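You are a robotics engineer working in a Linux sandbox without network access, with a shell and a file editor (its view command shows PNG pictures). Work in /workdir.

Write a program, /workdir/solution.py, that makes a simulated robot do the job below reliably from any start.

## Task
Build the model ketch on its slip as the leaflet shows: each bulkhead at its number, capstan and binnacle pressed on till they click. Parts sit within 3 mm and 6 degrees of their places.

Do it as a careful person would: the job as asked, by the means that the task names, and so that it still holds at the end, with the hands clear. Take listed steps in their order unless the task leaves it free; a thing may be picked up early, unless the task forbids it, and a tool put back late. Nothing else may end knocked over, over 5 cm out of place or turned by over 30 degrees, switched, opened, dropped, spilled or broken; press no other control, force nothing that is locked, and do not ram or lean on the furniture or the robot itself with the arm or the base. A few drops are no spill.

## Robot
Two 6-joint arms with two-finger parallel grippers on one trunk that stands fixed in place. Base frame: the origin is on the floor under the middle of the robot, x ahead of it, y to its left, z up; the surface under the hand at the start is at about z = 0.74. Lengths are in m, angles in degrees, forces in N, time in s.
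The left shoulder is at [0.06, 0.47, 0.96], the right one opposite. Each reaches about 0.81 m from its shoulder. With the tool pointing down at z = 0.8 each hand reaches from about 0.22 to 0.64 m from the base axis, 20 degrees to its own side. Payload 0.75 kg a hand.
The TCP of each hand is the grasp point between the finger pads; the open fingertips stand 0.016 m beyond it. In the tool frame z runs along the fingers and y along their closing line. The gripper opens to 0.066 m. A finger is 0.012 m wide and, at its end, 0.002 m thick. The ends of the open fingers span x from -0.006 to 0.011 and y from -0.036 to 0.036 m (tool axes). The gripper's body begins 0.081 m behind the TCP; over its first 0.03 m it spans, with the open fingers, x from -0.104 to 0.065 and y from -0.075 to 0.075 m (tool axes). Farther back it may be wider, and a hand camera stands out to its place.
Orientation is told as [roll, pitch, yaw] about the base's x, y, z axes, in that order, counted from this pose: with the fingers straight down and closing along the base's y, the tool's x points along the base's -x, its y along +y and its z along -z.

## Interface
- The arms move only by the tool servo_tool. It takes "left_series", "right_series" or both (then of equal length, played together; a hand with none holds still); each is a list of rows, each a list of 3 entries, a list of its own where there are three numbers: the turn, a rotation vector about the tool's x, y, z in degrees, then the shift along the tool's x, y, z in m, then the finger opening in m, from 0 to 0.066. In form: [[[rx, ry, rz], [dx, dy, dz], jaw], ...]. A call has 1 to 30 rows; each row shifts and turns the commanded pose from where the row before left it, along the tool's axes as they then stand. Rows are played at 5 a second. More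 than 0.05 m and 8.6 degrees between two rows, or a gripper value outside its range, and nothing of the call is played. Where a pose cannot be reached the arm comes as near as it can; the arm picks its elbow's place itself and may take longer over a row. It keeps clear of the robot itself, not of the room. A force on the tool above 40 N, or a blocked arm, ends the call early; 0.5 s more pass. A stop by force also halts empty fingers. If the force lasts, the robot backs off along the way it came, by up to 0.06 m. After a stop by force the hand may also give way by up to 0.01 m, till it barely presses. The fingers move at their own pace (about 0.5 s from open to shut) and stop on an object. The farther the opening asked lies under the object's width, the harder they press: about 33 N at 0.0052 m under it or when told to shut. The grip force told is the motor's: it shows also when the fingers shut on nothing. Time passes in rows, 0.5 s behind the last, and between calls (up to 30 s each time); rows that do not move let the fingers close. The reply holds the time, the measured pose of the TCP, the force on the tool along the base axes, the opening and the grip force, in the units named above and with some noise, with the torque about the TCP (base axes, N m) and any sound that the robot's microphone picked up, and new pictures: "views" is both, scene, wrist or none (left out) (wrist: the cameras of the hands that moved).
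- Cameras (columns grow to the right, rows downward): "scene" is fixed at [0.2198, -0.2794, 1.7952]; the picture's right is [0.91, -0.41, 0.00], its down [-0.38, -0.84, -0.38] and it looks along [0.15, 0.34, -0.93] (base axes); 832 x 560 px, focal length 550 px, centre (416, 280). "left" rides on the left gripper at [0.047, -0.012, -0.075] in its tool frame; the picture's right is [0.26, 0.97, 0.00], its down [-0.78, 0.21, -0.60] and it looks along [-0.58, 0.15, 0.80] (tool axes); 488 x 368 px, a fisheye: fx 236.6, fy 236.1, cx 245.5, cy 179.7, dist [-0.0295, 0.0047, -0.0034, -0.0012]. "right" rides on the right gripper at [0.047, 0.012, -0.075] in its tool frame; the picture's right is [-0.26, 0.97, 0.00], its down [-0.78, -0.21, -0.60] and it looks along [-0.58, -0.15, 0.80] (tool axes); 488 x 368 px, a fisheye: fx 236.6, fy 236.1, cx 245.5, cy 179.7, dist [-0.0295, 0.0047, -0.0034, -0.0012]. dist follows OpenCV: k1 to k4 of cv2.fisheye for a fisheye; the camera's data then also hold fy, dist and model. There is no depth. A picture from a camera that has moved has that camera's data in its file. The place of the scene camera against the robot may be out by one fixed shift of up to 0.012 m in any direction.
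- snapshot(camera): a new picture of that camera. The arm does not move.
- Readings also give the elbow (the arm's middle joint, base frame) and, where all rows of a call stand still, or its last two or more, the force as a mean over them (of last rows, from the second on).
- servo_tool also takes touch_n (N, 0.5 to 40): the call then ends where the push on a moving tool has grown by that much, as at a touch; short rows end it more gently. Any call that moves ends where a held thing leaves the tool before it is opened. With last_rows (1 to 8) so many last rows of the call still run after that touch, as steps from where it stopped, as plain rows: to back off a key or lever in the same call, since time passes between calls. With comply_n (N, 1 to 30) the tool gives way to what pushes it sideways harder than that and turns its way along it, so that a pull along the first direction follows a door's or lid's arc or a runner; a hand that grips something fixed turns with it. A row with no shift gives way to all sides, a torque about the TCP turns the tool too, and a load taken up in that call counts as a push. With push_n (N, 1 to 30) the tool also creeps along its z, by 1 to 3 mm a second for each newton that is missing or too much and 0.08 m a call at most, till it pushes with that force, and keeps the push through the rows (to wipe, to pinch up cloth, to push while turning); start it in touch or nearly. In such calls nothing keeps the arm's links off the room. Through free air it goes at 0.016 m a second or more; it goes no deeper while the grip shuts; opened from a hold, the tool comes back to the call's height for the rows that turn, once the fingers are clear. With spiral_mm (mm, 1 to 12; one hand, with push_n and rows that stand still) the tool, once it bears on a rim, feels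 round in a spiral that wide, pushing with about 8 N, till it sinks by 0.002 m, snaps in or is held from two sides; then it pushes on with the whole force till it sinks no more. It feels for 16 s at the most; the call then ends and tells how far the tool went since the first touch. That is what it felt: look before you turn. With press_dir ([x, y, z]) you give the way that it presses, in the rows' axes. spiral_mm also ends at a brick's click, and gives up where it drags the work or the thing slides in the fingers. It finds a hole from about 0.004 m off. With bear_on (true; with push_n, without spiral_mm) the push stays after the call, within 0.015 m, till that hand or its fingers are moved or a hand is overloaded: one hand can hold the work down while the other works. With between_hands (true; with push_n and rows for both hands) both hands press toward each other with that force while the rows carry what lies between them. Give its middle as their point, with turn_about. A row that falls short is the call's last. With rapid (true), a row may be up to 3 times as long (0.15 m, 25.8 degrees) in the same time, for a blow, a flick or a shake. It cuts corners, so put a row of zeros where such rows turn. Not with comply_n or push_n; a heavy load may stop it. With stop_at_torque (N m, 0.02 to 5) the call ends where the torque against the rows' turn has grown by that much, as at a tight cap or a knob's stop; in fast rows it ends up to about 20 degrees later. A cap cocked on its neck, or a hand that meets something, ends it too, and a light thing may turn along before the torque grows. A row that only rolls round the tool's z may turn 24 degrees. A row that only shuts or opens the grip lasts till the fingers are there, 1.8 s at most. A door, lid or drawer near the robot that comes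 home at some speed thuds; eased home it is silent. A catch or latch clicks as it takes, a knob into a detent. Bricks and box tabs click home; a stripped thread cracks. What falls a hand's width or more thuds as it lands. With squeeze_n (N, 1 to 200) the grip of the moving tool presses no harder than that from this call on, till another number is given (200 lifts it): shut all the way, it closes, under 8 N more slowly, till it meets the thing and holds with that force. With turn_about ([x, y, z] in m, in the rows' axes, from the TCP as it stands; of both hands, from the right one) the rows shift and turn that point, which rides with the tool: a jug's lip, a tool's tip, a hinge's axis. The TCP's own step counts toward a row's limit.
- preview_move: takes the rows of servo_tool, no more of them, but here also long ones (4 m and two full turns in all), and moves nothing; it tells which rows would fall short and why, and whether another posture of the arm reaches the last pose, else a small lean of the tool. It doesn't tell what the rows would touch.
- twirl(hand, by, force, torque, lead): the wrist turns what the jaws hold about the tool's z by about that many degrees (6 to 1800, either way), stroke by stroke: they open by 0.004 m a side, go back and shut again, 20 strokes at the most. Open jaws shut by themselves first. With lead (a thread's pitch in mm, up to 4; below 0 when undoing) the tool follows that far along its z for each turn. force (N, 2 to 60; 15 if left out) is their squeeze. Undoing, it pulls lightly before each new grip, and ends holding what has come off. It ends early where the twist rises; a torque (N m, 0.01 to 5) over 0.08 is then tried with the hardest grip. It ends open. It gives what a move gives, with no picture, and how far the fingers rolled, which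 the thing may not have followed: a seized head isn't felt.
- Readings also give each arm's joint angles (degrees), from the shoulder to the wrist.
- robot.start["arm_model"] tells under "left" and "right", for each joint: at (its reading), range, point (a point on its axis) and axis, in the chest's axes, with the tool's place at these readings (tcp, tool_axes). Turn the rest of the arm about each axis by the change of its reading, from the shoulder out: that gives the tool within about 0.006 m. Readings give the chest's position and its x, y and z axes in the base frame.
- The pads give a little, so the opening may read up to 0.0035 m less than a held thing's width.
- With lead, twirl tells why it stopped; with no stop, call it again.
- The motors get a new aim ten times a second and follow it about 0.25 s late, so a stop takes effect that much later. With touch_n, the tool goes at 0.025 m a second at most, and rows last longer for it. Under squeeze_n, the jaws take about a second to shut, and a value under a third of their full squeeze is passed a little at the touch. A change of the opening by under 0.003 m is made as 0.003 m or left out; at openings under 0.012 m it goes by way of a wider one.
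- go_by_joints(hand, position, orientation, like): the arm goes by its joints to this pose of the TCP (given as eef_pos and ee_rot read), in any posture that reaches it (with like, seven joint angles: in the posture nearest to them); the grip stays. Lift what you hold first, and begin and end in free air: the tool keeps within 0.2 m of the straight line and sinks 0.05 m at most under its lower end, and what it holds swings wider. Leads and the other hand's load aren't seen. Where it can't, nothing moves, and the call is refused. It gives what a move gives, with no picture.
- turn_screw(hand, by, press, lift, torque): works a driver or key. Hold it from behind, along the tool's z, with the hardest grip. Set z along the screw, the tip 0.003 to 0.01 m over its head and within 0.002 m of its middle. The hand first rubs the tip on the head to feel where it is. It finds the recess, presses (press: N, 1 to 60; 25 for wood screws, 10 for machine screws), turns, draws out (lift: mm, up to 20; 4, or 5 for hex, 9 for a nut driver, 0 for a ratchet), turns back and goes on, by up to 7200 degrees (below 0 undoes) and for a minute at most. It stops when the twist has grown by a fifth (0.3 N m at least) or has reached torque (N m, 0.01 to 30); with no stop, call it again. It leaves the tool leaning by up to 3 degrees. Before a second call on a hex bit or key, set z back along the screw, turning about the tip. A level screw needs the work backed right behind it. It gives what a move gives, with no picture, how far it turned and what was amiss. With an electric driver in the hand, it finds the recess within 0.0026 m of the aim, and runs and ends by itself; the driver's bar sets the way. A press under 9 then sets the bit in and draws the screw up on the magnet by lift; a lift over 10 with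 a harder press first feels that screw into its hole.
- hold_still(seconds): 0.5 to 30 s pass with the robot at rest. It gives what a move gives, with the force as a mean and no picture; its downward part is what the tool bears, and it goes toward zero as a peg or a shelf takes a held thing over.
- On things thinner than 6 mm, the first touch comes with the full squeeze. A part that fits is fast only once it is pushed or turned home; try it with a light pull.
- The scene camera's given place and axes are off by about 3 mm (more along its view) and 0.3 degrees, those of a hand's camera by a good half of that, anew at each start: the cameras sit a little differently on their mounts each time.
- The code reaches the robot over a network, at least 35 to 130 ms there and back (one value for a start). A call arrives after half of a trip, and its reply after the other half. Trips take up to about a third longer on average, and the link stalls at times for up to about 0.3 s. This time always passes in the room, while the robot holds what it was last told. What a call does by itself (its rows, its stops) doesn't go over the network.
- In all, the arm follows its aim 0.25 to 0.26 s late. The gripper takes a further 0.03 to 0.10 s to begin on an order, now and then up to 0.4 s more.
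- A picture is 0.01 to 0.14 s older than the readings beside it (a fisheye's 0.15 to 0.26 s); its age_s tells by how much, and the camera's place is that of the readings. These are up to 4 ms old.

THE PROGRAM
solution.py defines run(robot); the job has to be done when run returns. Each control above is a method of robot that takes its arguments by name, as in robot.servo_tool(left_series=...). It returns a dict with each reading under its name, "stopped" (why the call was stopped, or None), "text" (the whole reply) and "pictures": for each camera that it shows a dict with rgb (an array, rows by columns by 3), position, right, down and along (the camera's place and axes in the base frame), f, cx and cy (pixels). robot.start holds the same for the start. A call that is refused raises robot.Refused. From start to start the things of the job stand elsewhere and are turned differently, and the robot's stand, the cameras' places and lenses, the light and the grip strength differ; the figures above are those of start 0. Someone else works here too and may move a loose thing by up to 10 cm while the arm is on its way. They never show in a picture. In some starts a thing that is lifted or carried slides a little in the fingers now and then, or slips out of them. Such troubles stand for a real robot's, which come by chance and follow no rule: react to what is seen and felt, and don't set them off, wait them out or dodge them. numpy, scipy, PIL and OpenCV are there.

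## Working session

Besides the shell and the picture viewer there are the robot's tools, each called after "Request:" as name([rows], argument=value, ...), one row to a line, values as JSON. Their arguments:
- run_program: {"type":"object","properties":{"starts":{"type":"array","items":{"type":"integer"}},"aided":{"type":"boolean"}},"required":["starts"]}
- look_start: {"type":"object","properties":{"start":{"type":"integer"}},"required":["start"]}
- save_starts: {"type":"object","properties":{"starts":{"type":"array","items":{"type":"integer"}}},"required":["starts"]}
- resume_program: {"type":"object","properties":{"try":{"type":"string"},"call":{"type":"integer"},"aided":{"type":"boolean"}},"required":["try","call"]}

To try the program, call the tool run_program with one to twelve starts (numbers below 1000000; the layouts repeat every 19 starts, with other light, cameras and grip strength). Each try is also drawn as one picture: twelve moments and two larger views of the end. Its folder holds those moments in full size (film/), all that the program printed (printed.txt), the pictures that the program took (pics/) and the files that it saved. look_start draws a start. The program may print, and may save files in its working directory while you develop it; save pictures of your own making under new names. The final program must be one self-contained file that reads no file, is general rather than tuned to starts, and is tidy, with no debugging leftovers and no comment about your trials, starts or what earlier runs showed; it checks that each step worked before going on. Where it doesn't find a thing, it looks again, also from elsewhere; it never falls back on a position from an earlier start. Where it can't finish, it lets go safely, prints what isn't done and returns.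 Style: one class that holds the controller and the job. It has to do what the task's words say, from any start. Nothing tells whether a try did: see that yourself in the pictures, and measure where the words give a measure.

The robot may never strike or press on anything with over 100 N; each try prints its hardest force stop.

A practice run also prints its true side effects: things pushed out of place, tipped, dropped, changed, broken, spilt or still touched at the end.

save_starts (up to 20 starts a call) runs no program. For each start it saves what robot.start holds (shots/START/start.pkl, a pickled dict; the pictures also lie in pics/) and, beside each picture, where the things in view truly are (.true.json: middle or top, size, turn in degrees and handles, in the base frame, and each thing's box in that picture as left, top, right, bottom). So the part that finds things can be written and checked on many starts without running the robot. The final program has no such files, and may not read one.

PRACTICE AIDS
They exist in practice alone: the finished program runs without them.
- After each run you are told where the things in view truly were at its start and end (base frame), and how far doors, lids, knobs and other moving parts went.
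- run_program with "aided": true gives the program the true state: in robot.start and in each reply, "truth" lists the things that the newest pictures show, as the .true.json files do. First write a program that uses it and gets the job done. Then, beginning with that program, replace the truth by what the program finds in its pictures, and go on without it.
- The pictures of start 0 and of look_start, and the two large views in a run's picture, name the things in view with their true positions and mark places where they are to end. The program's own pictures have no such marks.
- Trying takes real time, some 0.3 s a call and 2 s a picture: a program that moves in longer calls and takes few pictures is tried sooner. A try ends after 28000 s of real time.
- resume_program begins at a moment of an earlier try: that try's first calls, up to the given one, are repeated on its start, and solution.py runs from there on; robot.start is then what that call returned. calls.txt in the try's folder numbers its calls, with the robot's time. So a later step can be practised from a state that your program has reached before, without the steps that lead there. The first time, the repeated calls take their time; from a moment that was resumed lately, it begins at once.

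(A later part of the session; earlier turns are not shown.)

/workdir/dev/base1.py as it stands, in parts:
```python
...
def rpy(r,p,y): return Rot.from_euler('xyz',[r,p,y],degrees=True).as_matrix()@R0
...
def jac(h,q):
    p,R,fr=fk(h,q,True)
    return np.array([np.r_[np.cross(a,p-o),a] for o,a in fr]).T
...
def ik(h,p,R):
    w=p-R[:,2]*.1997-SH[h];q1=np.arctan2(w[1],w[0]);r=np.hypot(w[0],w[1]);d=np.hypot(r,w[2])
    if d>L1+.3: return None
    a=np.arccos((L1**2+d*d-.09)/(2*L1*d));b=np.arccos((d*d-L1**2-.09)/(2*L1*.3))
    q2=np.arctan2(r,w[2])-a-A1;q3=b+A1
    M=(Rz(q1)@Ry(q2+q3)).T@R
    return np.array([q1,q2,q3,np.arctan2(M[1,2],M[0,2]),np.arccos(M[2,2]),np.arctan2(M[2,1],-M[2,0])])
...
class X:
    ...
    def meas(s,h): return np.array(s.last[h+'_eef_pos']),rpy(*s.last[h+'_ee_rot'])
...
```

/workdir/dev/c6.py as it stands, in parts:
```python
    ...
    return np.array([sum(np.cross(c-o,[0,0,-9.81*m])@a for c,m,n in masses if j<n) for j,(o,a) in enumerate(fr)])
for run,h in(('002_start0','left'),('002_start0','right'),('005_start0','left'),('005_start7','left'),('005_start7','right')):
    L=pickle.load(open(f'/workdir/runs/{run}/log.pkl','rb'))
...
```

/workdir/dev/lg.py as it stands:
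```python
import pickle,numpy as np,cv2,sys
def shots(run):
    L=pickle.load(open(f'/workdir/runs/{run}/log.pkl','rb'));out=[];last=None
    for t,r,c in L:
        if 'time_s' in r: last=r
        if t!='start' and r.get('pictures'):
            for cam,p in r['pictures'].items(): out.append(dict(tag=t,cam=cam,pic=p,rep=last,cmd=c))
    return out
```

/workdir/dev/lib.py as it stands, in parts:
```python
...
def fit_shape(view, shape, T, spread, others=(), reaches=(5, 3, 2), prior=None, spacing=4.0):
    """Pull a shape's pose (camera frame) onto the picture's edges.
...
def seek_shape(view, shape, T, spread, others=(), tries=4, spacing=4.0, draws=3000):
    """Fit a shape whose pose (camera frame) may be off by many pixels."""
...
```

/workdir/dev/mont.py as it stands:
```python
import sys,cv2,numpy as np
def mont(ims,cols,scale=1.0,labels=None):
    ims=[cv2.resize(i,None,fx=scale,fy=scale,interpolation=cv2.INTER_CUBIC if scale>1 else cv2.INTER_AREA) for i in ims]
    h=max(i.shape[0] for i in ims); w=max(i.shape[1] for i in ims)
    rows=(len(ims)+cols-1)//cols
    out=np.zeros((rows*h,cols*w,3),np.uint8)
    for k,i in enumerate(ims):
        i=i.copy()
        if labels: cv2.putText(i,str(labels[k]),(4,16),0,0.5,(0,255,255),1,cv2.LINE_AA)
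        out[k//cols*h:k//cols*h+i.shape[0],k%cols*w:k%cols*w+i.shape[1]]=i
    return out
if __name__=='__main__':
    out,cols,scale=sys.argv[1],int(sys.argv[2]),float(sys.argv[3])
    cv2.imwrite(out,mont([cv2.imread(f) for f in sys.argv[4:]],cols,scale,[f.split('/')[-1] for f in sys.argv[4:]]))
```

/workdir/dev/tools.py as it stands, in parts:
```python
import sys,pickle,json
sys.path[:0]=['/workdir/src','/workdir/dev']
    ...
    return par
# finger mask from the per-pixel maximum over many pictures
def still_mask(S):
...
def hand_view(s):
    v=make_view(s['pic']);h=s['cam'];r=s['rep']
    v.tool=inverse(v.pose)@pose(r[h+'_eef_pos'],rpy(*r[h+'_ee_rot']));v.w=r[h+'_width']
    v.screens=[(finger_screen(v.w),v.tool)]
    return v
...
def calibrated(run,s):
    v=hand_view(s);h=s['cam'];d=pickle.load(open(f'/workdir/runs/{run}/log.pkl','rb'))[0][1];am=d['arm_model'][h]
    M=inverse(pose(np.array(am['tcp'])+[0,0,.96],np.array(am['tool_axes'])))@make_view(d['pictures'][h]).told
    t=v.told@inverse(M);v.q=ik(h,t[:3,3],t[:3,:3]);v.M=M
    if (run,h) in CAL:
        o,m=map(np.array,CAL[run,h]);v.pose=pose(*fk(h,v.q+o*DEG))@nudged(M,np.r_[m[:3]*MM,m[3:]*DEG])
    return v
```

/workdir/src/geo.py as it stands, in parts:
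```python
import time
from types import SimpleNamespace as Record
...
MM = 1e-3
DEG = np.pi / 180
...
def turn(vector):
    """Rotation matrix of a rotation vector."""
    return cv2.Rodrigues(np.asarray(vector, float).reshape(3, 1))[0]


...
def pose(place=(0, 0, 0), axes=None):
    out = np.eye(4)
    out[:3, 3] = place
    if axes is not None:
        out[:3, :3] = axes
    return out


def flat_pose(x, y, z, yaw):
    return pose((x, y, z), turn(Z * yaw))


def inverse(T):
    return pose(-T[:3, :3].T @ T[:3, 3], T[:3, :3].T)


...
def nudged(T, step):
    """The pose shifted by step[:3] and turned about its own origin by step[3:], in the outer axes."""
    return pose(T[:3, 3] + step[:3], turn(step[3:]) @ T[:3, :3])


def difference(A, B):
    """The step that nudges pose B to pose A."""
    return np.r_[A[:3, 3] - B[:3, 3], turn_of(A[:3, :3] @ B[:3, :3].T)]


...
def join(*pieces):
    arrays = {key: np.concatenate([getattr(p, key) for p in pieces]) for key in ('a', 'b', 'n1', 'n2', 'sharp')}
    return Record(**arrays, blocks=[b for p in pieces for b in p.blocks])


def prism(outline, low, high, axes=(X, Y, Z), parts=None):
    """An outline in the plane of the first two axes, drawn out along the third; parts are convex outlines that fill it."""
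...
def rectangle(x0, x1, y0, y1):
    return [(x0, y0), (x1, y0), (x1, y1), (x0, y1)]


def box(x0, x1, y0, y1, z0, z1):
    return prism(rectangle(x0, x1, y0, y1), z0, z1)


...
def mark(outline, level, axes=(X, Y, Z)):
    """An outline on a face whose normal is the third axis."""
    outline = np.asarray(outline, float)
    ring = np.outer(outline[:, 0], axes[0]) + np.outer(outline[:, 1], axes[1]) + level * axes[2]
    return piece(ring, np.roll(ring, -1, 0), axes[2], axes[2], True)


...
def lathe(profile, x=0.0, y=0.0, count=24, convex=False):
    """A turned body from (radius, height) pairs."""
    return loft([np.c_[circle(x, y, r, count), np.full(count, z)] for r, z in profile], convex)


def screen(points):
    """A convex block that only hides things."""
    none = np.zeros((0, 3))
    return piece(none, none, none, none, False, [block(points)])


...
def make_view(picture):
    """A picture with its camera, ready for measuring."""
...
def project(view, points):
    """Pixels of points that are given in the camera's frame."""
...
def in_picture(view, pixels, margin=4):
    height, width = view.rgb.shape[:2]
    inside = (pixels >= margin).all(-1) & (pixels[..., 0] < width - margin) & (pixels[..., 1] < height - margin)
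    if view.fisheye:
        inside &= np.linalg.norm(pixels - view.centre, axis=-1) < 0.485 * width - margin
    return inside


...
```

Request:
run_program(starts=[0], aided=true)

```text
start 0: the program ran to its end; ended at 477 s after 486 calls; force stops 0; side effects: none; picture: runs/011_start0/film.png
truly, at the start (base frame, m): keel building slip middle [0.552, 0.097, 0.791], turned -87.0 degrees; bulkhead middle [0.426, 0.439, 0.773], turned -2.0 degrees; bulkhead middle [0.558, 0.435, 0.773], turned -2.0 degrees; bulkhead middle [0.338, 0.442, 0.773], turned -2.0 degrees; bulkhead middle [0.602, 0.433, 0.773], turned -2.0 degrees; bulkhead middle [0.47, 0.438, 0.773], turned -2.0 degrees; bulkhead middle [0.382, 0.44, 0.773], turned -2.0 degrees; bulkhead middle [0.514, 0.436, 0.773], turned -2.0 degrees; ship deck middle [0.453, -0.192, 0.76], turned 0.0 degrees; ship cabin middle [0.274, -0.288, 0.758], turned -47.0 degrees; dinghy middle [0.629, -0.266, 0.753], turned -90.0 degrees; short mast middle [0.54, -0.308, 0.816], turned -90.0 degrees; tall mast middle [0.59, -0.308, 0.841], turned -90.0 degrees; capstan middle [0.437, -0.324, 0.761], turned -90.0 degrees; binnacle middle [0.485, -0.292, 0.764], turned -90.0 degrees; bulkhead board middle [0.47, 0.438, 0.75], turned -92.0 degrees
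truly, at the end (base frame, m): keel building slip middle [0.552, 0.097, 0.791], turned -87.0 degrees; bulkhead middle [0.426, 0.439, 0.773], turned -2.0 degrees; bulkhead middle [0.558, 0.435, 0.773], turned -2.0 degrees; bulkhead middle [0.338, 0.442, 0.773], turned -2.0 degrees; bulkhead middle [0.602, 0.433, 0.773], turned -2.0 degrees; bulkhead middle [0.47, 0.438, 0.773], turned -2.0 degrees; bulkhead middle [0.382, 0.44, 0.773], turned -2.0 degrees; bulkhead middle [0.514, 0.436, 0.773], turned -2.0 degrees; ship deck middle [0.453, -0.192, 0.76], turned 0.0 degrees; ship cabin middle [0.274, -0.288, 0.758], turned -47.0 degrees; dinghy middle [0.629, -0.266, 0.753], turned -90.0 degrees; short mast middle [0.54, -0.308, 0.816], turned -90.0 degrees; tall mast middle [0.59, -0.308, 0.841], turned -90.0 degrees; capstan middle [0.437, -0.324, 0.761], turned -90.0 degrees; binnacle middle [0.485, -0.292, 0.764], turned -90.0 degrees; bulkhead board middle [0.47, 0.438, 0.75], turned -92.0 degrees
```

```bash
cd /workdir; cat runs/011_start0/out.txt
```

```text
('left', 0.05, 1) rms [ 1.3  1.5  1.2  2.7  1.2  0.9  0.9 14.7  2.   3.7] max [ 1.6  2.   1.6  4.2  1.8  1.2  1.1 17.8  3.3  4.7]
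('left', 0.05, 2) rms [ 2.3  1.2  0.9  1.4  1.   0.8  0.9 16.7  1.3  4.9] max [ 2.7  2.1  1.1  2.   1.4  1.3  1.3 20.8  1.9  6.9]
('left', 0.05, 3) rms [32.4  4.6  3.2  2.7  2.5  2.7  2.5  8.2  2.1  4.9] max [41.   6.5  6.7  4.9  4.8  4.6  4.5 17.7  2.4  6.8]
('left', 0.05, 4) rms [ 39.9   5.2   1.5   2.4   1.3   0.8   0.4 107.2   1.    5.8] max [ 41.3   7.2   2.    4.4   2.1   1.2   0.7 109.7   1.5   7.6]
('right', 0.0, 1) rms [1.  0.6 0.5 1.8 1.6 1.3 1.2 9.1 2.2 3. ] max [ 1.3  0.8  0.8  2.5  2.4  1.9  1.6 11.5  3.7  3.9]
('right', 0.0, 2) rms [ 1.6  0.9  1.3  1.9  2.6  0.9  0.6 32.9  1.8  4.5] max [ 2.2  1.4  2.   3.1  4.8  1.3  0.9 60.   2.8  8.5]
('right', 0.0, 3) rms [1.1 1.9 1.9 2.7 2.  1.7 1.3 3.6 1.8 4.1] max [1.8 2.6 2.5 4.5 3.2 2.5 1.8 6.2 2.5 5.5]
('right', 0.0, 4) rms [1.2 0.7 0.8 2.1 1.  0.9 0.5 4.2 1.  4.8] max [1.8 1.  1.3 3.7 1.4 1.5 1.  6.5 1.8 6.2]
('left', 0.44, 1) rms [1.3 0.6 1.1 2.4 1.  1.  0.9 4.1 2.1 6.3] max [1.8 1.  1.8 4.2 1.8 1.7 1.5 5.2 4.6 7.5]
('left', 0.44, 2) rms [1.5 1.1 1.1 2.8 1.  0.7 0.8 6.7 1.3 5.8] max [ 2.2  1.8  2.   3.8  1.4  1.   1.1 10.6  2.8  6.8]
('left', 0.44, 3) rms [2.3 1.3 1.9 2.  1.5 1.3 0.9 1.8 0.7 5.8] max [3.5 2.1 2.2 3.4 2.6 2.1 1.5 3.1 0.9 7.6]
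('left', 0.44, 4) rms [2.5 1.2 0.9 2.  1.2 0.7 0.8 4.4 2.1 4.7] max [2.8 1.7 1.2 3.1 1.8 1.3 1.  5.5 3.1 5.8]
```

```bash
cd /workdir; cat > dev/e9.py <<'E'
def run(robot):
    x=X(robot);rng=np.random.default_rng(2);D=np.pi/180;out={};f=open('out.txt','w');np.set_printoptions(precision=1,suppress=True,linewidth=170)
    for h,p,e in(('left',[0.42,0.05,0.89],(0,-35,0)),('right',[0.40,0.0,0.89],(0,-20,50)),('left',[0.42,0.44,0.85],(0,-20,90)),('right',[0.40,0.12,0.90],(0,-60,50))):
        r=robot.go_by_joints(hand=h,position=[p[0]-.03,p[1]+.08*(1 if h=='left' else -1),p[2]+.07],orientation=list(e));x.last=r
        x.cmd[h]=(np.array([p[0]-.03,p[1]+.08*(1 if h=='left' else -1),p[2]+.07]),rpy(*e));R=rpy(*e)
        def send(*poses,step=0.02):
            rows=[]
            for P in poses: rows+=x.rows(h,P,R,0.066,step,8);x.cmd[h]=(P,R)
            x.last=robot.servo_tool(**{h+'_series':rows})
            if 'reach' in x.last['text']: print('REACH',file=f)
            return x.meas(h)[0]
        for trial in range(8):
            goal=np.array(p)+rng.normal(size=3)*[.006,.006,.002];qg=ik(h,goal,R);errs=[]
            J=jac(h,qg);dn=np.linalg.solve(J,np.r_[0,0,-1,0,0,0]);rad=np.array([np.cos(qg[0]),np.sin(qg[0]),0]);tan=np.array([-rad[1],rad[0],0])
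            side=rad*np.sign(dn[2])-tan;Z=np.array([0,0,1.])
            a=goal+side*.007+Z*.04
            m=send(a,a,goal+side*.003+Z*.016)
            for it in range(6):
                d=goal-m;errs.append((d@rad*1e3,d@tan*1e3,d[2]*1e3));lat=d*[1,1,0]
                m=send(x.cmd[h][0]+lat*(0.8 if it<2 else 1.0)*(it<4)-Z*(.003 if it<4 else .004))
            d=goal-m;errs.append((d@rad*1e3,d@tan*1e3,d[2]*1e3))
            out.setdefault((h,p[1],round(dn[2]/dn[1],2)),[]).append(errs)
        robot.go_by_joints(hand=h,position=[0.3,0.45 if h=='left' else -.45,1.0],orientation=[0,0,0])
    for k,v in out.items():
        v=np.array(v);print(k,file=f)
        for i,n in enumerate(('rad','tan','z')): print('  ',n,'mean',v[...,i].mean(0),'sd',v[...,i].std(0),file=f)
    f.close();print('\n'*3000)
E
cat dev/base1.py dev/e9.py > solution.py
```

```text
(no output)
```

Request:
run_program(starts=[0], aided=true)

```text
start 0: the program ran to its end; ended at 228 s after 232 calls; force stops 0; side effects: none; picture: runs/012_start0/film.png
truly, at the start (base frame, m): keel building slip middle [0.552, 0.097, 0.791], turned -87.0 degrees; bulkhead middle [0.426, 0.439, 0.773], turned -2.0 degrees; bulkhead middle [0.558, 0.435, 0.773], turned -2.0 degrees; bulkhead middle [0.338, 0.442, 0.773], turned -2.0 degrees; bulkhead middle [0.602, 0.433, 0.773], turned -2.0 degrees; bulkhead middle [0.47, 0.438, 0.773], turned -2.0 degrees; bulkhead middle [0.382, 0.44, 0.773], turned -2.0 degrees; bulkhead middle [0.514, 0.436, 0.773], turned -2.0 degrees; ship deck middle [0.453, -0.192, 0.76], turned 0.0 degrees; ship cabin middle [0.274, -0.288, 0.758], turned -47.0 degrees; dinghy middle [0.629, -0.266, 0.753], turned -90.0 degrees; short mast middle [0.54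, -0.308, 0.816], turned -90.0 degrees; tall mast middle [0.59, -0.308, 0.841], turned -90.0 degrees; capstan middle [0.437, -0.324, 0.761], turned -90.0 degrees; binnacle middle [0.485, -0.292, 0.764], turned -90.0 degrees; bulkhead board middle [0.47, 0.438, 0.75], turned -92.0 degrees
truly, at the end (base frame, m): keel building slip middle [0.552, 0.097, 0.791], turned -87.0 degrees; bulkhead middle [0.426, 0.439, 0.773], turned -2.0 degrees; bulkhead middle [0.558, 0.435, 0.773], turned -2.0 degrees; bulkhead middle [0.338, 0.442, 0.773], turned -2.0 degrees; bulkhead middle [0.602, 0.433, 0.773], turned -2.0 degrees; bulkhead middle [0.47, 0.438, 0.773], turned -2.0 degrees; bulkhead middle [0.382, 0.44, 0.773], turned -2.0 degrees; bulkhead middle [0.514, 0.436, 0.773], turned -2.0 degrees; ship deck middle [0.453, -0.192, 0.76], turned 0.0 degrees; ship cabin middle [0.274, -0.288, 0.758], turned -47.0 degrees; dinghy middle [0.629, -0.266, 0.753], turned -90.0 degrees; short mast middle [0.54, -0.308, 0.816], turned -90.0 degrees; tall mast middle [0.59, -0.308, 0.841], turned -90.0 degrees; capstan middle [0.437, -0.324, 0.761], turned -90.0 degrees; binnacle middle [0.485, -0.292, 0.764], turned -90.0 degrees; bulkhead board middle [0.47, 0.438, 0.75], turned -92.0 degrees
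```

```bash
cd /workdir; cat runs/012_start0/out.txt
```

```text
('left', 0.05, np.float64(0.75))
   rad mean [-1.6 -0.7  0.4  0.1 -0.5 -0.  -0.7] sd [0.5 0.2 0.  0.2 0.1 0.  0.5]
   tan mean [ 5.1  1.2 -0.3 -0.3 -0.4 -0.3 -0.3] sd [0.3 0.  0.3 0.3 0.5 0.4 0.2]
   z mean [-6.  -3.  -0.3  1.4  2.9  5.8  7.6] sd [7.8 7.  6.2 4.5 3.6 2.6 0.9]
('left', 0.05, np.float64(0.71))
   rad mean [-2.1  0.4  0.7 -0.3 -0.1 -0.3 -0.7] sd [0. 0. 0. 0. 0. 0. 0.]
   tan mean [ 4.9  0.7  0.7 -0.5 -0.6 -0.7 -0.8] sd [0. 0. 0. 0. 0. 0. 0.]
   z mean [-0.8  3.8  5.2  5.2  5.7  7.   7.6] sd [0. 0. 0. 0. 0. 0. 0.]
('left', 0.05, np.float64(0.74))
   rad mean [-1.5  0.4 -0.4 -0.8 -0.5 -0.5 -0.5] sd [0. 0. 0. 0. 0. 0. 0.]
   tan mean [ 4.3  1.5  0.6  0.5 -0.5 -0.6 -0.4] sd [0. 0. 0. 0. 0. 0. 0.]
   z mean [-12.7  -8.6  -6.7  -4.1  -1.1   2.7   6.1] sd [0. 0. 0. 0. 0. 0. 0.]
('left', 0.05, np.float64(0.72))
   rad mean [-0.2 -0.3 -1.1 -0.5 -0.3 -0.6 -0.3] sd [0.4 0.  0.2 0.2 0.4 0.6 0.4]
   tan mean [ 5.3  0.8  0.3 -0.3 -0.3 -0.7 -0.5] sd [0.3 0.4 0.2 0.6 0.7 0.4 0.3]
   z mean [0.6 1.6 1.7 4.  4.8 5.9 7.7] sd [0.  0.8 1.1 1.2 0.6 0.  1.2]
('left', 0.05, np.float64(0.77))
   rad mean [-2.7  0.4 -0.6  0.7  0.5 -0.6 -0.8] sd [0. 0. 0. 0. 0. 0. 0.]
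   tan mean [ 5.6  1.3  0.1 -0.4 -0.6 -0.8 -1. ] sd [0. 0. 0. 0. 0. 0. 0.]
   z mean [-13.8  -7.2  -7.2  -3.1   0.7   3.8   7.1] sd [0. 0. 0. 0. 0. 0. 0.]
('left', 0.05, np.float64(0.79))
   rad mean [-3.2 -0.3  0.1 -0.3  0.4  0.7  0.6] sd [0. 0. 0. 0. 0. 0. 0.]
   tan mean [ 5.3  1.8 -0.6 -0.9 -0.8 -1.1 -1. ] sd [0. 0. 0. 0. 0. 0. 0.]
   z mean [-12.3  -6.9  -4.9  -3.6  -0.3   2.8   7.2] sd [0. 0. 0. 0. 0. 0. 0.]
('right', 0.0, np.float64(1.42))
   rad mean [-2.7 -0.4  0.1  0.2  0.1 -0.4  0.2] sd [0.2 0.1 0.7 0.1 0.7 0.3 0.3]
   tan mean [ 5.   0.8  0.1 -0.1 -0.5 -0.6 -0.7] sd [0.4 0.1 0.3 0.  0.2 0.3 0.5]
   z mean [-13.2  -6.8  -4.9  -3.1  -1.2   2.6   6.8] sd [0.4 0.1 1.  0.  0.8 0.4 0.3]
('right', 0.0, np.float64(1.12))
   rad mean [-0.7  0.1  0.5  0.4 -0.1 -0.8  0. ] sd [0. 0. 0. 0. 0. 0. 0.]
   tan mean [ 3.5  1.6  0.2  0.  -0.  -0.3 -0.3] sd [0. 0. 0. 0. 0. 0. 0.]
   z mean [ 6.7  9.5 11.1 12.  12.6 13.  15.5] sd [0. 0. 0. 0. 0. 0. 0.]
('right', 0.0, np.float64(1.38))
   rad mean [-1.1 -0.4  0.4 -0.5  0.1 -0.2 -0.1] sd [0. 0. 0. 0. 0. 0. 0.]
   tan mean [ 4.9  0.4 -0.  -0.  -0.4 -0.3 -0.2] sd [0. 0. 0. 0. 0. 0. 0.]
   z mean [-5.9 -3.  -0.6 -0.2  3.1  4.2  6.1] sd [0. 0. 0. 0. 0. 0. 0.]
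('right', 0.0, np.float64(1.32))
   rad mean [-1.9 -0.8  0.7 -0.2 -0.7 -0.8 -0.4] sd [0. 0. 0. 0. 0. 0. 0.]
   tan mean [ 3.8  1.   0.5 -0.2 -0.2 -0.4 -0.8] sd [0. 0. 0. 0. 0. 0. 0.]
   z mean [-7.6 -4.6 -0.1 -0.2  0.6  2.2  5.9] sd [0. 0. 0. 0. 0. 0. 0.]
('right', 0.0, np.float64(1.4))
   rad mean [-1.1  0.5  0.3 -0.2 -0.3 -0.5 -1. ] sd [0. 0. 0. 0. 0. 0. 0.]
   tan mean [ 4.9  0.1  0.1 -0.3 -0.2 -0.3 -0.3] sd [0. 0. 0. 0. 0. 0. 0.]
   z mean [ 5.   9.4  9.8 10.3 11.7 13.4 14.5] sd [0. 0. 0. 0. 0. 0. 0.]
('right', 0.0, np.float64(1.21))
   rad mean [-0.1 -0.1 -1.  -0.3  0.9  1.6  1.1] sd [0. 0. 0. 0. 0. 0. 0.]
   tan mean [ 4.1  0.3  0.3  0.3  0.2 -0.1 -0.2] sd [0. 0. 0. 0. 0. 0. 0.]
   z mean [ 8.9  9.7  9.4 12.2 15.1 17.3 18.6] sd [0. 0. 0. 0. 0. 0. 0.]
('right', 0.0, np.float64(1.41))
   rad mean [-0.7 -1.1 -0.   1.1  0.8 -1.  -0.7] sd [0. 0. 0. 0. 0. 0. 0.]
   tan mean [ 5.3  0.3 -0.2 -0.5 -0.3 -0.5 -0.7] sd [0. 0. 0. 0. 0. 0. 0.]
   z mean [-8.5 -7.  -3.7 -0.6  2.1  2.5  7.4] sd [0. 0. 0. 0. 0. 0. 0.]
('left', 0.44, np.float64(0.41))
   rad mean [-2.4 -0.9 -0.4  0.4  0.2 -0.3 -0.4] sd [0.1 0.3 0.2 0.2 0.1 0.1 0.5]
   tan mean [ 3.6  1.2  0.3 -0.5 -0.8 -0.6 -0.7] sd [0.1 0.1 0.1 0.1 0.4 0.3 0.2]
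   z mean [-15.6 -12.2  -9.5  -6.2  -3.1   0.6   4.6] sd [0.7 0.1 0.1 0.3 0.1 0.1 0. ]
('left', 0.44, np.float64(0.43))
   rad mean [-2.7 -1.2 -0.3 -0.6  0.9  1.   0.8] sd [0. 0. 0. 0. 0. 0. 0.]
   tan mean [ 3.8  1.2  0.  -0.1 -0.5 -0.4 -0.3] sd [0. 0. 0. 0. 0. 0. 0.]
   z mean [-14.1 -10.8  -8.4  -5.7  -2.1   0.8   5.4] sd [0. 0. 0. 0. 0. 0. 0.]
('left', 0.44, np.float64(0.39))
   rad mean [-2.5 -0.8 -0.7  0.1  0.6 -0.4 -0.2] sd [1.1 0.1 0.4 0.4 0.3 0.7 0.4]
   tan mean [ 5.1  1.  -0.1 -0.4 -0.5 -0.5 -0.6] sd [0.5 0.4 0.1 0.2 0.3 0.  0.1]
   z mean [-13.6 -11.   -9.   -5.9  -2.6   1.1   5.2] sd [0.1 1.1 1.2 0.2 0.6 0.4 0.3]
('left', 0.44, np.float64(0.4))
   rad mean [-2.8 -0.9  0.   0.6 -0.2 -0.7 -0.3] sd [0.3 0.2 0.2 0.  0.4 0.2 0.3]
   tan mean [ 5.2  1.1 -0.1 -0.6 -0.5 -0.6 -0.7] sd [0.1 0.2 0.2 0.2 0.  0.1 0.2]
   z mean [-15.  -12.   -9.1  -6.3  -2.4   1.4   5.3] sd [0.2 0.2 0.3 0.1 0.1 0.1 0.3]
('left', 0.44, np.float64(0.42))
   rad mean [-3.3 -0.3 -0.5 -0.2  0.8  0.7  0.5] sd [0. 0. 0. 0. 0. 0. 0.]
   tan mean [ 4.6  0.4 -0.1  0.  -0.1  0.   0.1] sd [0. 0. 0. 0. 0. 0. 0.]
   z mean [-15.7 -12.   -9.1  -6.5  -3.3   1.3   5.2] sd [0. 0. 0. 0. 0. 0. 0.]
('right', 0.12, np.float64(0.28))
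   rad mean [-2.4 -0.6  0.1  0.2  0.3 -0.   0. ] sd [0.7 0.7 0.3 0.7 0.6 0.4 0.5]
   tan mean [ 4.8  0.8  0.3  0.1 -0.1 -0.3 -0.5] sd [0.6 0.3 0.4 0.3 0.3 0.4 0.4]
   z mean [-8.2 -4.4 -2.9 -1.   2.3  4.5  7.7] sd [5.9 5.4 4.1 2.6 2.1 0.7 0.4]
('right', 0.12, np.float64(0.3))
   rad mean [-0.5 -0.6 -0.8  0.  -0.1 -0.8 -1.1] sd [0. 0. 0. 0. 0. 0. 0.]
   tan mean [ 4.9  0.7 -0.   0.2  0.2  0.1  0.3] sd [0. 0. 0. 0. 0. 0. 0.]
   z mean [4.7 4.5 4.1 5.6 5.3 5.  7.9] sd [0. 0. 0. 0. 0. 0. 0.]
('right', 0.12, np.float64(0.29))
   rad mean [-1.6 -0.5 -0.6  0.3  0.4 -0.1 -0.3] sd [0.4 0.1 0.5 0.5 0.2 0.  0.1]
   tan mean [ 5.3  1.8 -0.7 -0.3 -0.6 -0.5 -0.4] sd [0.  0.3 0.2 0.1 0.2 0.1 0.1]
   z mean [4.3 6.3 6.3 7.7 8.1 7.5 8.1] sd [1.9 1.6 2.1 0.3 0.8 0.9 0.1]
('right', 0.12, np.float64(0.26))
   rad mean [-1.4 -1.6  0.7  0.5  0.5 -0.5 -0.8] sd [0. 0. 0. 0. 0. 0. 0.]
   tan mean [ 4.9  0.5  1.2  0.8 -0.9 -1.3 -1.2] sd [0. 0. 0. 0. 0. 0. 0.]
   z mean [3.8 4.2 7.7 7.3 7.3 6.  7.1] sd [0. 0. 0. 0. 0. 0. 0.]
```

```bash
cd /workdir
cat > /tmp/a.py <<'E'
import sys; sys.path.insert(0,'/workdir/dev')
from tools import *
S=shots('005_start7');I=(38,40,43,45,48,50,53,56,57,58,59,61)
ims=[S[i]['pic']['rgb'][::-1,::-1,::-1] for i in I]
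cv2.imwrite('/workdir/v/a.png',mont(ims,4,1.0,I))
E
python /tmp/a.py
```

```text
(no output)
```

View /workdir/v/a.png

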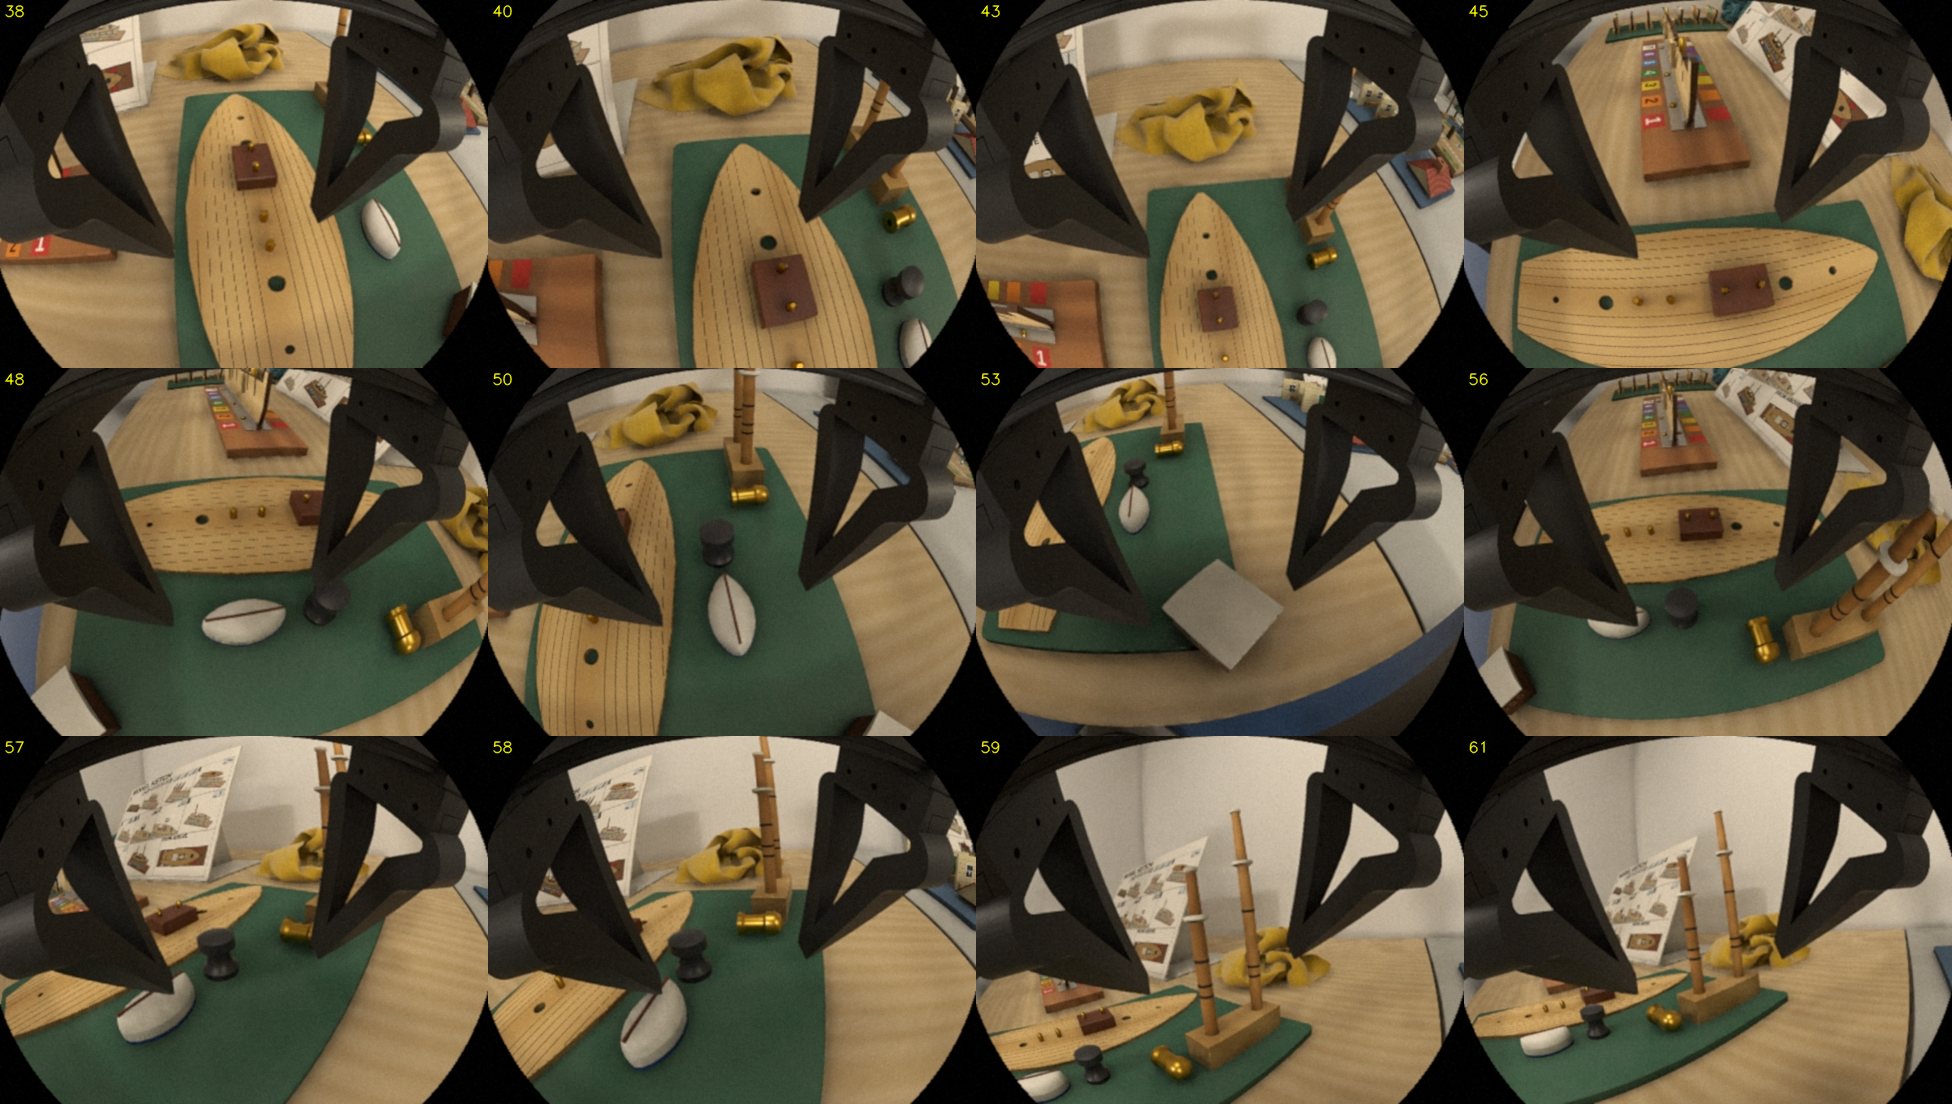

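```bash
cd /workdir; cat > src/arm.py <<'E'


# ---------------------------------------------------------------- arms
# Six joints, counted as on the right arm. Lengths of the hand's parts are in mm, h running back from the TCP.

JOINT_AXES = (Z, Y, Y, Z, Y, Z)
LINKS = np.array([(0, 0, 0), (0.05955, 0, 0.3), (0, 0, 0.3), (0, 0, 0), (0, 0, 0), (0, 0, 0.1997)])
JOINT_LOW, JOINT_HIGH = np.array([(-120, -50, 27, -160, 14, -168), (120, 66, 160, 160, 120, 168)]) * DEG
WIDEST = 0.066
FINGERS_DOWN = np.diag([-1.0, 1.0, -1.0])


def arm_frames(shoulder, q):
    """A point on each joint's axis, the axes, and the pose of the tool."""
    place, axes, points, directions = shoulder, np.eye(3), [], []
    for angle, axis, link in zip(q, JOINT_AXES, LINKS):
        axes = axes @ turn(axis * angle)
        points.append(place)
        directions.append(axes @ axis)
        place = place + axes @ link
    return Record(points=np.array(points), axes=np.array(directions), tool=pose(place, axes))


def solve_joints(shoulder, tool):
    """The joint angles for a pose of the tool, elbow up; the arm is stretched toward a pose that is too far."""
    wrist = tool[:3, 3] - tool[:3, :3] @ LINKS[5] - shoulder
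    upper, fore, crook = np.linalg.norm(LINKS[1]), LINKS[2, 2], np.arctan2(LINKS[1, 0], LINKS[1, 2])
    span = np.clip(np.linalg.norm(wrist), 0.05, upper + fore - 1e-6)
    waist = np.arctan2(wrist[1], wrist[0])
    lean = np.arctan2(np.hypot(wrist[0], wrist[1]), wrist[2]) - crook
    lean -= np.arccos((upper ** 2 + span ** 2 - fore ** 2) / (2 * upper * span))
    elbow = crook + np.arccos((span ** 2 - upper ** 2 - fore ** 2) / (2 * upper * fore))
    rest = turn(-Y * (lean + elbow)) @ turn(-Z * waist) @ tool[:3, :3]
    return np.array([waist, lean, elbow, np.arctan2(rest[1, 2], rest[0, 2]), np.arccos(np.clip(rest[2, 2], -1, 1)),
                     np.arctan2(rest[2, 1], -rest[2, 0])])


def joint_room(q):
    """How far the joints are from the ends of their working range."""
    return min((q - JOINT_LOW).min(), (JOINT_HIGH - q).min())


def joint_leads(q):
    """How far the motors' aim has to lie beyond the joints for them to move down and up their range."""
    heavy = np.sin(max(q[1], 0))
    return (np.array([-0.12, -1.7 - 1.7 * heavy, -0.7, -0.15, -0.15, -0.15]) * DEG,
            np.array([0.15, -0.05 - 0.4 * heavy, -0.05, 0.15, 0.15, 0.15]) * DEG)


def read_pose(place, angles):
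    return pose(place, Rotation.from_euler('xyz', angles, degrees=True).as_matrix() @ FINGERS_DOWN)


def hand_blocks(opening):
    """Convex blocks that cover the fingers and the gripper's body, in the tool's frame."""
    def hull(*sections):
        return np.array([(x, y, -h) for h, xs, ys in sections for x in xs for y in ys], float)

    finger = [hull((-17.5, (-4, 7), (0, 2.5)), (0, (-10, 10), (0, 9.5)), (30, (-24, 15), (3, 25)), (46, (-29, 17), (5, 30))),
              hull((31, (10, 17), (4, 30)), (39, (10, 27), (4, 30)), (50, (10, 27), (4, 30)), (57, (10, 22), (4, 30))),
              hull((46, (-29, 22), (5, 31)), (76, (-21, 21), (5, 31)))]
    fingers = [(points + Y * opening / 2 / MM) * (1, side, 1) for points in finger for side in (-1, 1)]
    body = [hull((near, xs, (-half, half)), (far, xs, (-half, half))) for near, far, xs, half in (
        (71, 100, (-37, 25), 75), (68, 100, (25, 66), 36), (100, 135, (-37, 25), 37), (83, 130, (-104, -35), 25),
        (135, 230, (-35, 35), 35))]
    return fingers + body
E
cat > src/world.py <<'E'


class KetchBuilder:
    """Builds the ketch: keeps an estimate of the arms, cameras and things, plans the moves and does the job."""

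    def __init__(self, robot):
        self.robot = robot
        self.cov = np.zeros((0, 0))
        self.nodes = []
        self.arms = {name: self.add_arm(name) for name in ('left', 'right')}
        self.read(robot.start)
        self.scene = self.add_node(name='scene', arm=None, gain=np.ones(3))
        self.put(self.scene, None, make_view(robot.start['pictures']['scene']).told, 8 * MM, 0.3 * DEG)
        self.things = {name: self.add_node(name=name, known=False, **kind) for name, kind in make_kit().items()}

    # ------------------------------------------------------------ the estimate
    # Cameras and things hang on an arm, on one another or on the room. One Kalman filter holds the errors of them all
    # and of the arms' joint readings, so every picture of a known thing also calibrates the arm that took it.

    def add_node(self, size=6, **fields):
        slots = np.arange(size) + len(self.cov)
        self.cov = np.pad(self.cov, (0, size))
        self.nodes.append(Record(slots=slots, parent=None, local=np.eye(4), **fields))
        return self.nodes[-1]

    def add_arm(self, name):
        start = self.robot.start
        model, chest = start['arm_model'][name], np.array(start['chest position'])
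        arm = self.add_node(12, name=name, shoulder=chest + model['point'][1], errors=np.zeros((2, 6)), q=None,
                            aim=None, jaw=WIDEST, held=None)
        self.cov[arm.slots, arm.slots] = np.r_[JOINT_OFFSETS, JOINT_WOBBLE] ** 2
        arm.mount = inverse(pose(chest + model['tcp'], model['tool_axes'])) @ make_view(start['pictures'][name]).told
        arm.camera = self.add_node(name=name, arm=arm, gain=np.ones(3))
        self.put(arm.camera, arm, arm.mount, 1.5 * MM, 0.2 * DEG)
        return arm

    def read(self, reply):
        """Take in the readings of a reply."""
        for name, arm in self.arms.items():
            self.set_joints(arm, read_pose(reply[name + '_eef_pos'], reply[name + '_ee_rot']))
            arm.width = reply[name + '_width']
        self.reply = reply

    def set_joints(self, arm, tool):
        """The part of a joint's error that depends on the posture is forgotten as the arm moves."""
        q = solve_joints(arm.shoulder, tool)
        kept = 1.0 if arm.q is None else np.exp(-np.linalg.norm(q - arm.q) / (60 * DEG))
        slots = arm.slots[6:]
        self.cov[slots] *= kept
        self.cov[:, slots] *= kept
        self.cov[slots, slots] += (1 - kept ** 2) * JOINT_WOBBLE ** 2
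        arm.errors[1] *= kept
        arm.q = q

    @staticmethod
    def joints(arm):
        """The true joint angles."""
        return arm.q + arm.errors.sum(0)

    def place(self, node):
        if node is None:
            return np.eye(4)
        if hasattr(node, 'shoulder'):
            return arm_frames(node.shoulder, self.joints(node)).tool
        return self.place(node.parent) @ node.local

    def put(self, node, parent, local, shift, angle):
        """Start a node's estimate afresh; shift and angle are its standard deviations in the parent's axes."""
        node.parent, node.local, node.known = parent, local, True
        self.cov[node.slots] = self.cov[:, node.slots] = 0
        self.cov[node.slots, node.slots] = np.r_[np.broadcast_to(shift, 3), np.broadcast_to(angle, 3)] ** 2

    def loosen(self, node, shift, angle):
        self.cov[node.slots, node.slots] += np.r_[np.broadcast_to(shift, 3), np.broadcast_to(angle, 3)] ** 2

    def motions(self, node, point):
        """How each of the filter's errors shifts and turns a point that rides on the node."""
        out = np.zeros((6, len(self.cov)))
        while node is not None:
            if hasattr(node, 'shoulder'):
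                frames = arm_frames(node.shoulder, self.joints(node))
                out[:, node.slots] = np.tile(np.c_[np.cross(frames.axes, point - frames.points), frames.axes].T, 2)
            else:
                axes = self.place(node.parent)[:3, :3]
                out[:3, node.slots[:3]] = out[3:, node.slots[3:]] = axes
                out[:3, node.slots[3:]] = np.cross(axes.T, point - self.place(node)[:3, 3]).T
            node = node.parent
        return out

    def relative(self, node, base):
        """The node's pose in the frame of the base, and its derivative by the filter's errors."""
        here, there = self.place(node), self.place(base)
        motions = self.motions(node, here[:3, 3]) - self.motions(base, here[:3, 3])
        return inverse(there) @ here, np.kron(np.eye(2), there[:3, :3].T) @ motions

    def correct(self, errors):
        for node in self.nodes:
            if hasattr(node, 'shoulder'):
                node.errors += errors[node.slots].reshape(2, 6)
            else:
                node.local = nudged(node.local, errors[node.slots])

    # ------------------------------------------------------------ looking

    def obstacles(self, but=()):
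        """The known things and their poses."""
        return [(thing.shape, self.place(thing)) for thing in self.things.values()
                if thing.known and not any(thing is other for other in but)]

    def take_view(self, camera, picture):
        view = make_view(picture)
        view.camera = camera
        if camera.arm:
            self.set_joints(camera.arm, view.told @ inverse(camera.arm.mount))
        return view

    def set_screens(self, view):
        """Bring the view's pose up to date and note what the hands hide in it."""
        view.pose = self.place(view.camera)
        view.screens = [(hand_screen(arm.width, arm is view.camera.arm), inverse(view.pose) @ self.place(arm))
                        for arm in self.arms.values()]

    def measure(self, view, thing, least=0.5):
        """Fit a thing to a picture and, if it fits, let the filter learn from it."""
        for final in (False, True):
            self.set_screens(view)
            prior, motions = self.relative(thing, view.camera)
            cov = motions @ self.cov @ motions.T + np.diag(MODEL_ERROR ** 2)
            others = [(shape, inverse(view.pose) @ place) for shape, place in self.obstacles([thing])]
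            fit = match_shape(view, thing.shape, prior, np.linalg.cholesky(cov), others)
            fit.good = fit.count >= 15 and fit.share >= least
            if not fit.good:
                return fit
            gain, step = self.cov @ motions.T @ np.linalg.inv(cov), difference(fit.pose, prior)
            self.correct(gain @ step)
            if final or np.linalg.norm(step[3:]) < 1.5 * DEG:
                self.cov -= gain @ (cov - fit.cov) @ gain.T
                self.cov = (self.cov + self.cov.T) / 2
                return fit
E
cat >> src/arm.py <<'E'


JOINT_OFFSETS = np.array([1.2, 1.0, 1.0, 3.0, 2.0, 3.0]) * DEG
JOINT_WOBBLE = np.array([0.06, 0.08, 0.1, 0.2, 0.2, 0.2]) * DEG
MODEL_ERROR = np.r_[np.full(3, 0.12 * MM), np.full(3, 0.08 * DEG)]


@lru_cache(maxsize=64)
def hand_screen(opening, own):
    """What a hand hides from its own camera, or with its forearm from another."""
    blocks = hand_blocks(opening)[:7] if own else hand_blocks(opening)
    margin = 1.5 if own else 3.0
    corners = margin * np.array([(x, y, z) for x in (-1, 1) for y in (-1, 1) for z in (-1, 1)])
    return join(*[screen((points[:, None] + corners).reshape(-1, 3)) for points in blocks])
E
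sed -i 's/^import time$/from functools import lru_cache/' src/geo.py
cat >> src/fit.py <<'E'


def match_shape(view, shape, T, spread, others=()):
    """Fit a shape, with as wide a search as the spread of its pose calls for."""
    arms = (shape.a[::max(1, len(shape.a) // 40)]) @ T[:3, :3].T
    pixels = project(view, arms + T[:3, 3])
    inside = in_picture(view, pixels, -30) & (arms[:, 2] + T[2, 3] > 0.02)
    if not inside.any():
        return Record(pose=T, share=0.0, count=0, merit=0.0, cov=spread @ spread.T)
    moved = [project(view, arms + T[:3, 3] + step[:3] + np.cross(step[3:], arms)) - pixels for step in spread.T]
    doubt = np.sqrt(np.square(moved).sum((0, 2)))[inside].mean()
    spacing = np.clip(np.ptp(pixels[inside], axis=0).max() / 30, 2.0, 4.0)
    if doubt > 1.6:
        return seek_shape(view, shape, T, spread, others, spacing=spacing, draws=3000 if doubt > 5 else 720)
    return fit_shape(view, shape, T, spread, others, (4, 2.5, 2), spacing=spacing)
E
cat > dev/mk.sh <<'E'
cd /workdir; cat src/geo.py src/fit.py src/arm.py src/kit.py src/world.py $( [ -f src/move.py ] && echo src/move.py ) $( [ -f src/find.py ] && echo src/find.py ) $( [ -f src/job.py ] && echo src/job.py ) > dev/lib.py
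E
sed -i 's/^import sys,pickle,json/import sys,pickle,json,time/' dev/tools.py
cat > src/kit.py <<'E'


# ---------------------------------------------------------------- the kit
# Sizes in mm. Each thing's frame has its origin in the middle of its foot, z up and x toward the bow.

TABLE = 0.74
MAT = 8 * MM
STATIONS = 116 - 42.0 * np.arange(7)
KEEL_TOP = 85.7
BOW_PIN, STERN_PIN = 94.3, -115.3
FORE_STEP, AFT_STEP = 53.0, -73.0
SIDE_VIEW = (X, Z, -Y)


def slip_shape():
    top, low = KEEL_TOP, 59.8
    body = [(-157, low), (-157, 54.5), (-147, 16), (137, 16), (155.5, 50.5), (157.4, low)]
    stem = [(166.2, 101.8), (153.2, 101.8), (149.1, top)]
    slots = [(x + side * half, z) for x in STATIONS
             for side, half, z in ((1, 4.3, top), (1, 3.07, top - 2.5), (1, 3.07, low),
                                   (-1, 3.07, low), (-1, 3.07, top - 2.5), (-1, 4.3, top))]
    ends = np.r_[152.5, STATIONS, -160.4]
    teeth = [rectangle(a + 3.4, b - 3.4, low, top) for a, b in zip(ends[1:], ends)]
    pieces = [box(-189.6, 189.6, -50.15, 50.15, 0, 16),
              prism(body[1:5] + stem + slots + [(-157, top)], -2.91, 2.91, SIDE_VIEW,
                    [body, stem + [body[-1], (149.1, low)]] + teeth)]
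    for side in (-1, 1):
        pieces += [mark(rectangle(x - 12.14, x + 12.14, side * 23.77, side * 48.05), 16) for x in STATIONS]
        pieces += [box(-151, 139.7, side * 2.91, side * 4.0, 16, 29.1), box(-151, 139.7, side * 2.91, side * 18.1, 16, 17.4)]
        pieces += [box(x - 8.86, x + 8.86, side * 2.91, side * 8.8, 52, top) for x in (FORE_STEP, AFT_STEP)]
    pieces += [lathe([(2.5, top), (2.5, 98), (1.35, 101)], x, 0, 12, True) for x in (BOW_PIN, STERN_PIN)]
    return join(*pieces)


def rounded(half_x, half_y, radius):
    angle = np.radians([0, 30, 60, 90])
    corner = np.c_[half_x - radius + radius * np.cos(angle), half_y - radius + radius * np.sin(angle)]
    return np.r_[corner, corner[::-1] * (-1, 1), -corner, corner[::-1] * (1, -1)]


def board_shape():
    return join(prism(rounded(165, 110, 6), 0, 8), box(72, 148, -81, -55, 8, 30))


def make_kit():
    return {'slip': dict(shape=slip_shape()), 'board': dict(shape=board_shape())}
E
sh dev/mk.sh
cat >> dev/tools.py <<'E'
class Replay:
    def __init__(s,run): s.start=pickle.load(open(f'/workdir/runs/{run}/log.pkl','rb'))[0][1]
def replay_view(K,s):
    K.read(s['rep']);cam=K.scene if s['cam']=='scene' else K.arms[s['cam']].camera
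    v=K.take_view(cam,s['pic']);K.set_screens(v);return v
E
cat > dev/c9.py <<'E'
from tools import *
for run,W in(('005_start0',flat_pose(.552,.097,.74,-87*DEG)),('005_start7',flat_pose(.418,.085,.74,-89*DEG))):
    K=KetchBuilder(Replay(run));S=shots(run);slip=K.things['slip']
    K.put(slip,None,W,(3*MM,3*MM,.2*MM),(.05*DEG,.05*DEG,1*DEG))
    for i,s in enumerate(S):
        if not s['tag'].startswith('slip'): continue
        v=replay_view(K,s);T0=K.relative(slip,v.camera)[0];t=time.time();f=K.measure(v,slip)
        d=difference(inverse(f.pose),inverse(T0))
        if i%2: print(i,s['cam'][0],'%.2f %d %.2fs'%(f.share,f.count,time.time()-t),(d[:3]/MM).round(1),(d[3:]/DEG).round(2))
    for a in K.arms.values(): print(a.errors[0]/DEG,difference(a.camera.local,a.mount)*[1e3,1e3,1e3,57,57,57])
    print(difference(slip.local,W)*[1e3,1e3,1e3,57,57,57])
E
cd dev; python c9.py
```

```text
1 l 0.79 319 0.74s [-3.9 -1.8  1. ] [-0.1   2.72 -4.08]
3 l 0.74 502 0.31s [-0.4 -0.3 -0.4] [0.19 0.04 0.18]
5 l 0.69 397 0.29s [-0.2  0.5  0.5] [ 0.18 -0.24  0.41]
7 l 0.81 291 0.27s [-0.1  0.2 -0.2] [ 0.01 -0.13  0.2 ]
9 l 0.80 339 0.32s [ 0.   0.1 -0.4] [ 0.01 -0.01  0.15]
11 l 0.65 261 0.21s [-0.   0.1  0.5] [0.12 0.01 0.05]
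13 l 0.72 474 0.32s [-0.1  0.1  0.2] [0.   0.08 0.06]
15 l 0.69 421 0.24s [-0.3 -0.2 -0.6] [-0.01  0.12  0.03]
17 r 0.75 473 0.30s [-0.3 -0.5 -0. ] [-0.2  -0.02  0.06]
19 r 0.66 315 0.25s [ 1.4 -0.5 -0.5] [-0.18 -0.46  0.04]
21 r 0.81 384 0.37s [-0.   0.1 -0.6] [-0.12  0.17  0.02]
[-0.097 -0.226  0.733  1.962  0.045  2.353] [ 0.168 -0.176 -1.53   0.14   0.164  0.013]
[-0.063 -0.133  0.515  1.598 -1.633 -4.304] [ 0.142 -0.139 -0.424  0.103 -0.013 -0.017]
[ 0.139  1.909 -0.048 -0.002 -0.018  0.374]
1 l 0.88 344 0.68s [-6.   2.1  5.4] [-1.84 -4.15  0.22]
3 l 0.85 686 0.32s [-0.  -0.4  0.2] [ 0.03 -0.03  0.08]
5 l 0.85 607 0.28s [-0.2 -0.   0.1] [0.   0.03 0.09]
7 l 0.84 577 0.28s [0.1 0.3 0.2] [ 0.04 -0.04 -0.02]
9 l 0.85 699 0.33s [0.  0.1 0.1] [0.03 0.02 0.04]
11 l 0.84 573 0.31s [0.1 0.1 0.2] [ 0.01 -0.01  0.14]
13 l 0.85 449 0.07s [-0.   0.2  0.3] [ 0.01 -0.03  0.01]
15 l 0.84 530 0.07s [-0.1  0.2  0.1] [ 0.03 -0.03  0.08]
17 l 0.82 379 0.21s [-0.1 -0.5  0.1] [-0.06  0.03 -0.03]
19 l 0.85 534 0.30s [-0.4  0.1 -0.3] [-0.05  0.01  0.03]
21 l 0.84 408 0.27s [-0.2  0.6 -0.3] [-0.08 -0.01 -0.03]
23 l 0.81 446 0.23s [0.1 0.  0.3] [-0.01 -0.05 -0.05]
25 l 0.81 384 0.20s [ 0.   0.1 -0.1] [-0.06 -0.01  0.03]
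[ 1.698 -0.498 -0.046 -4.736  0.407  2.912] [ 0.818 -0.137  0.033  0.18   0.026  0.012]
[0. 0. 0. 0. 0. 0.] [ 0.  0.  0.  0. -0.  0.]
[ 0.131 -2.494  0.009  0.036 -0.015  0.454]
```

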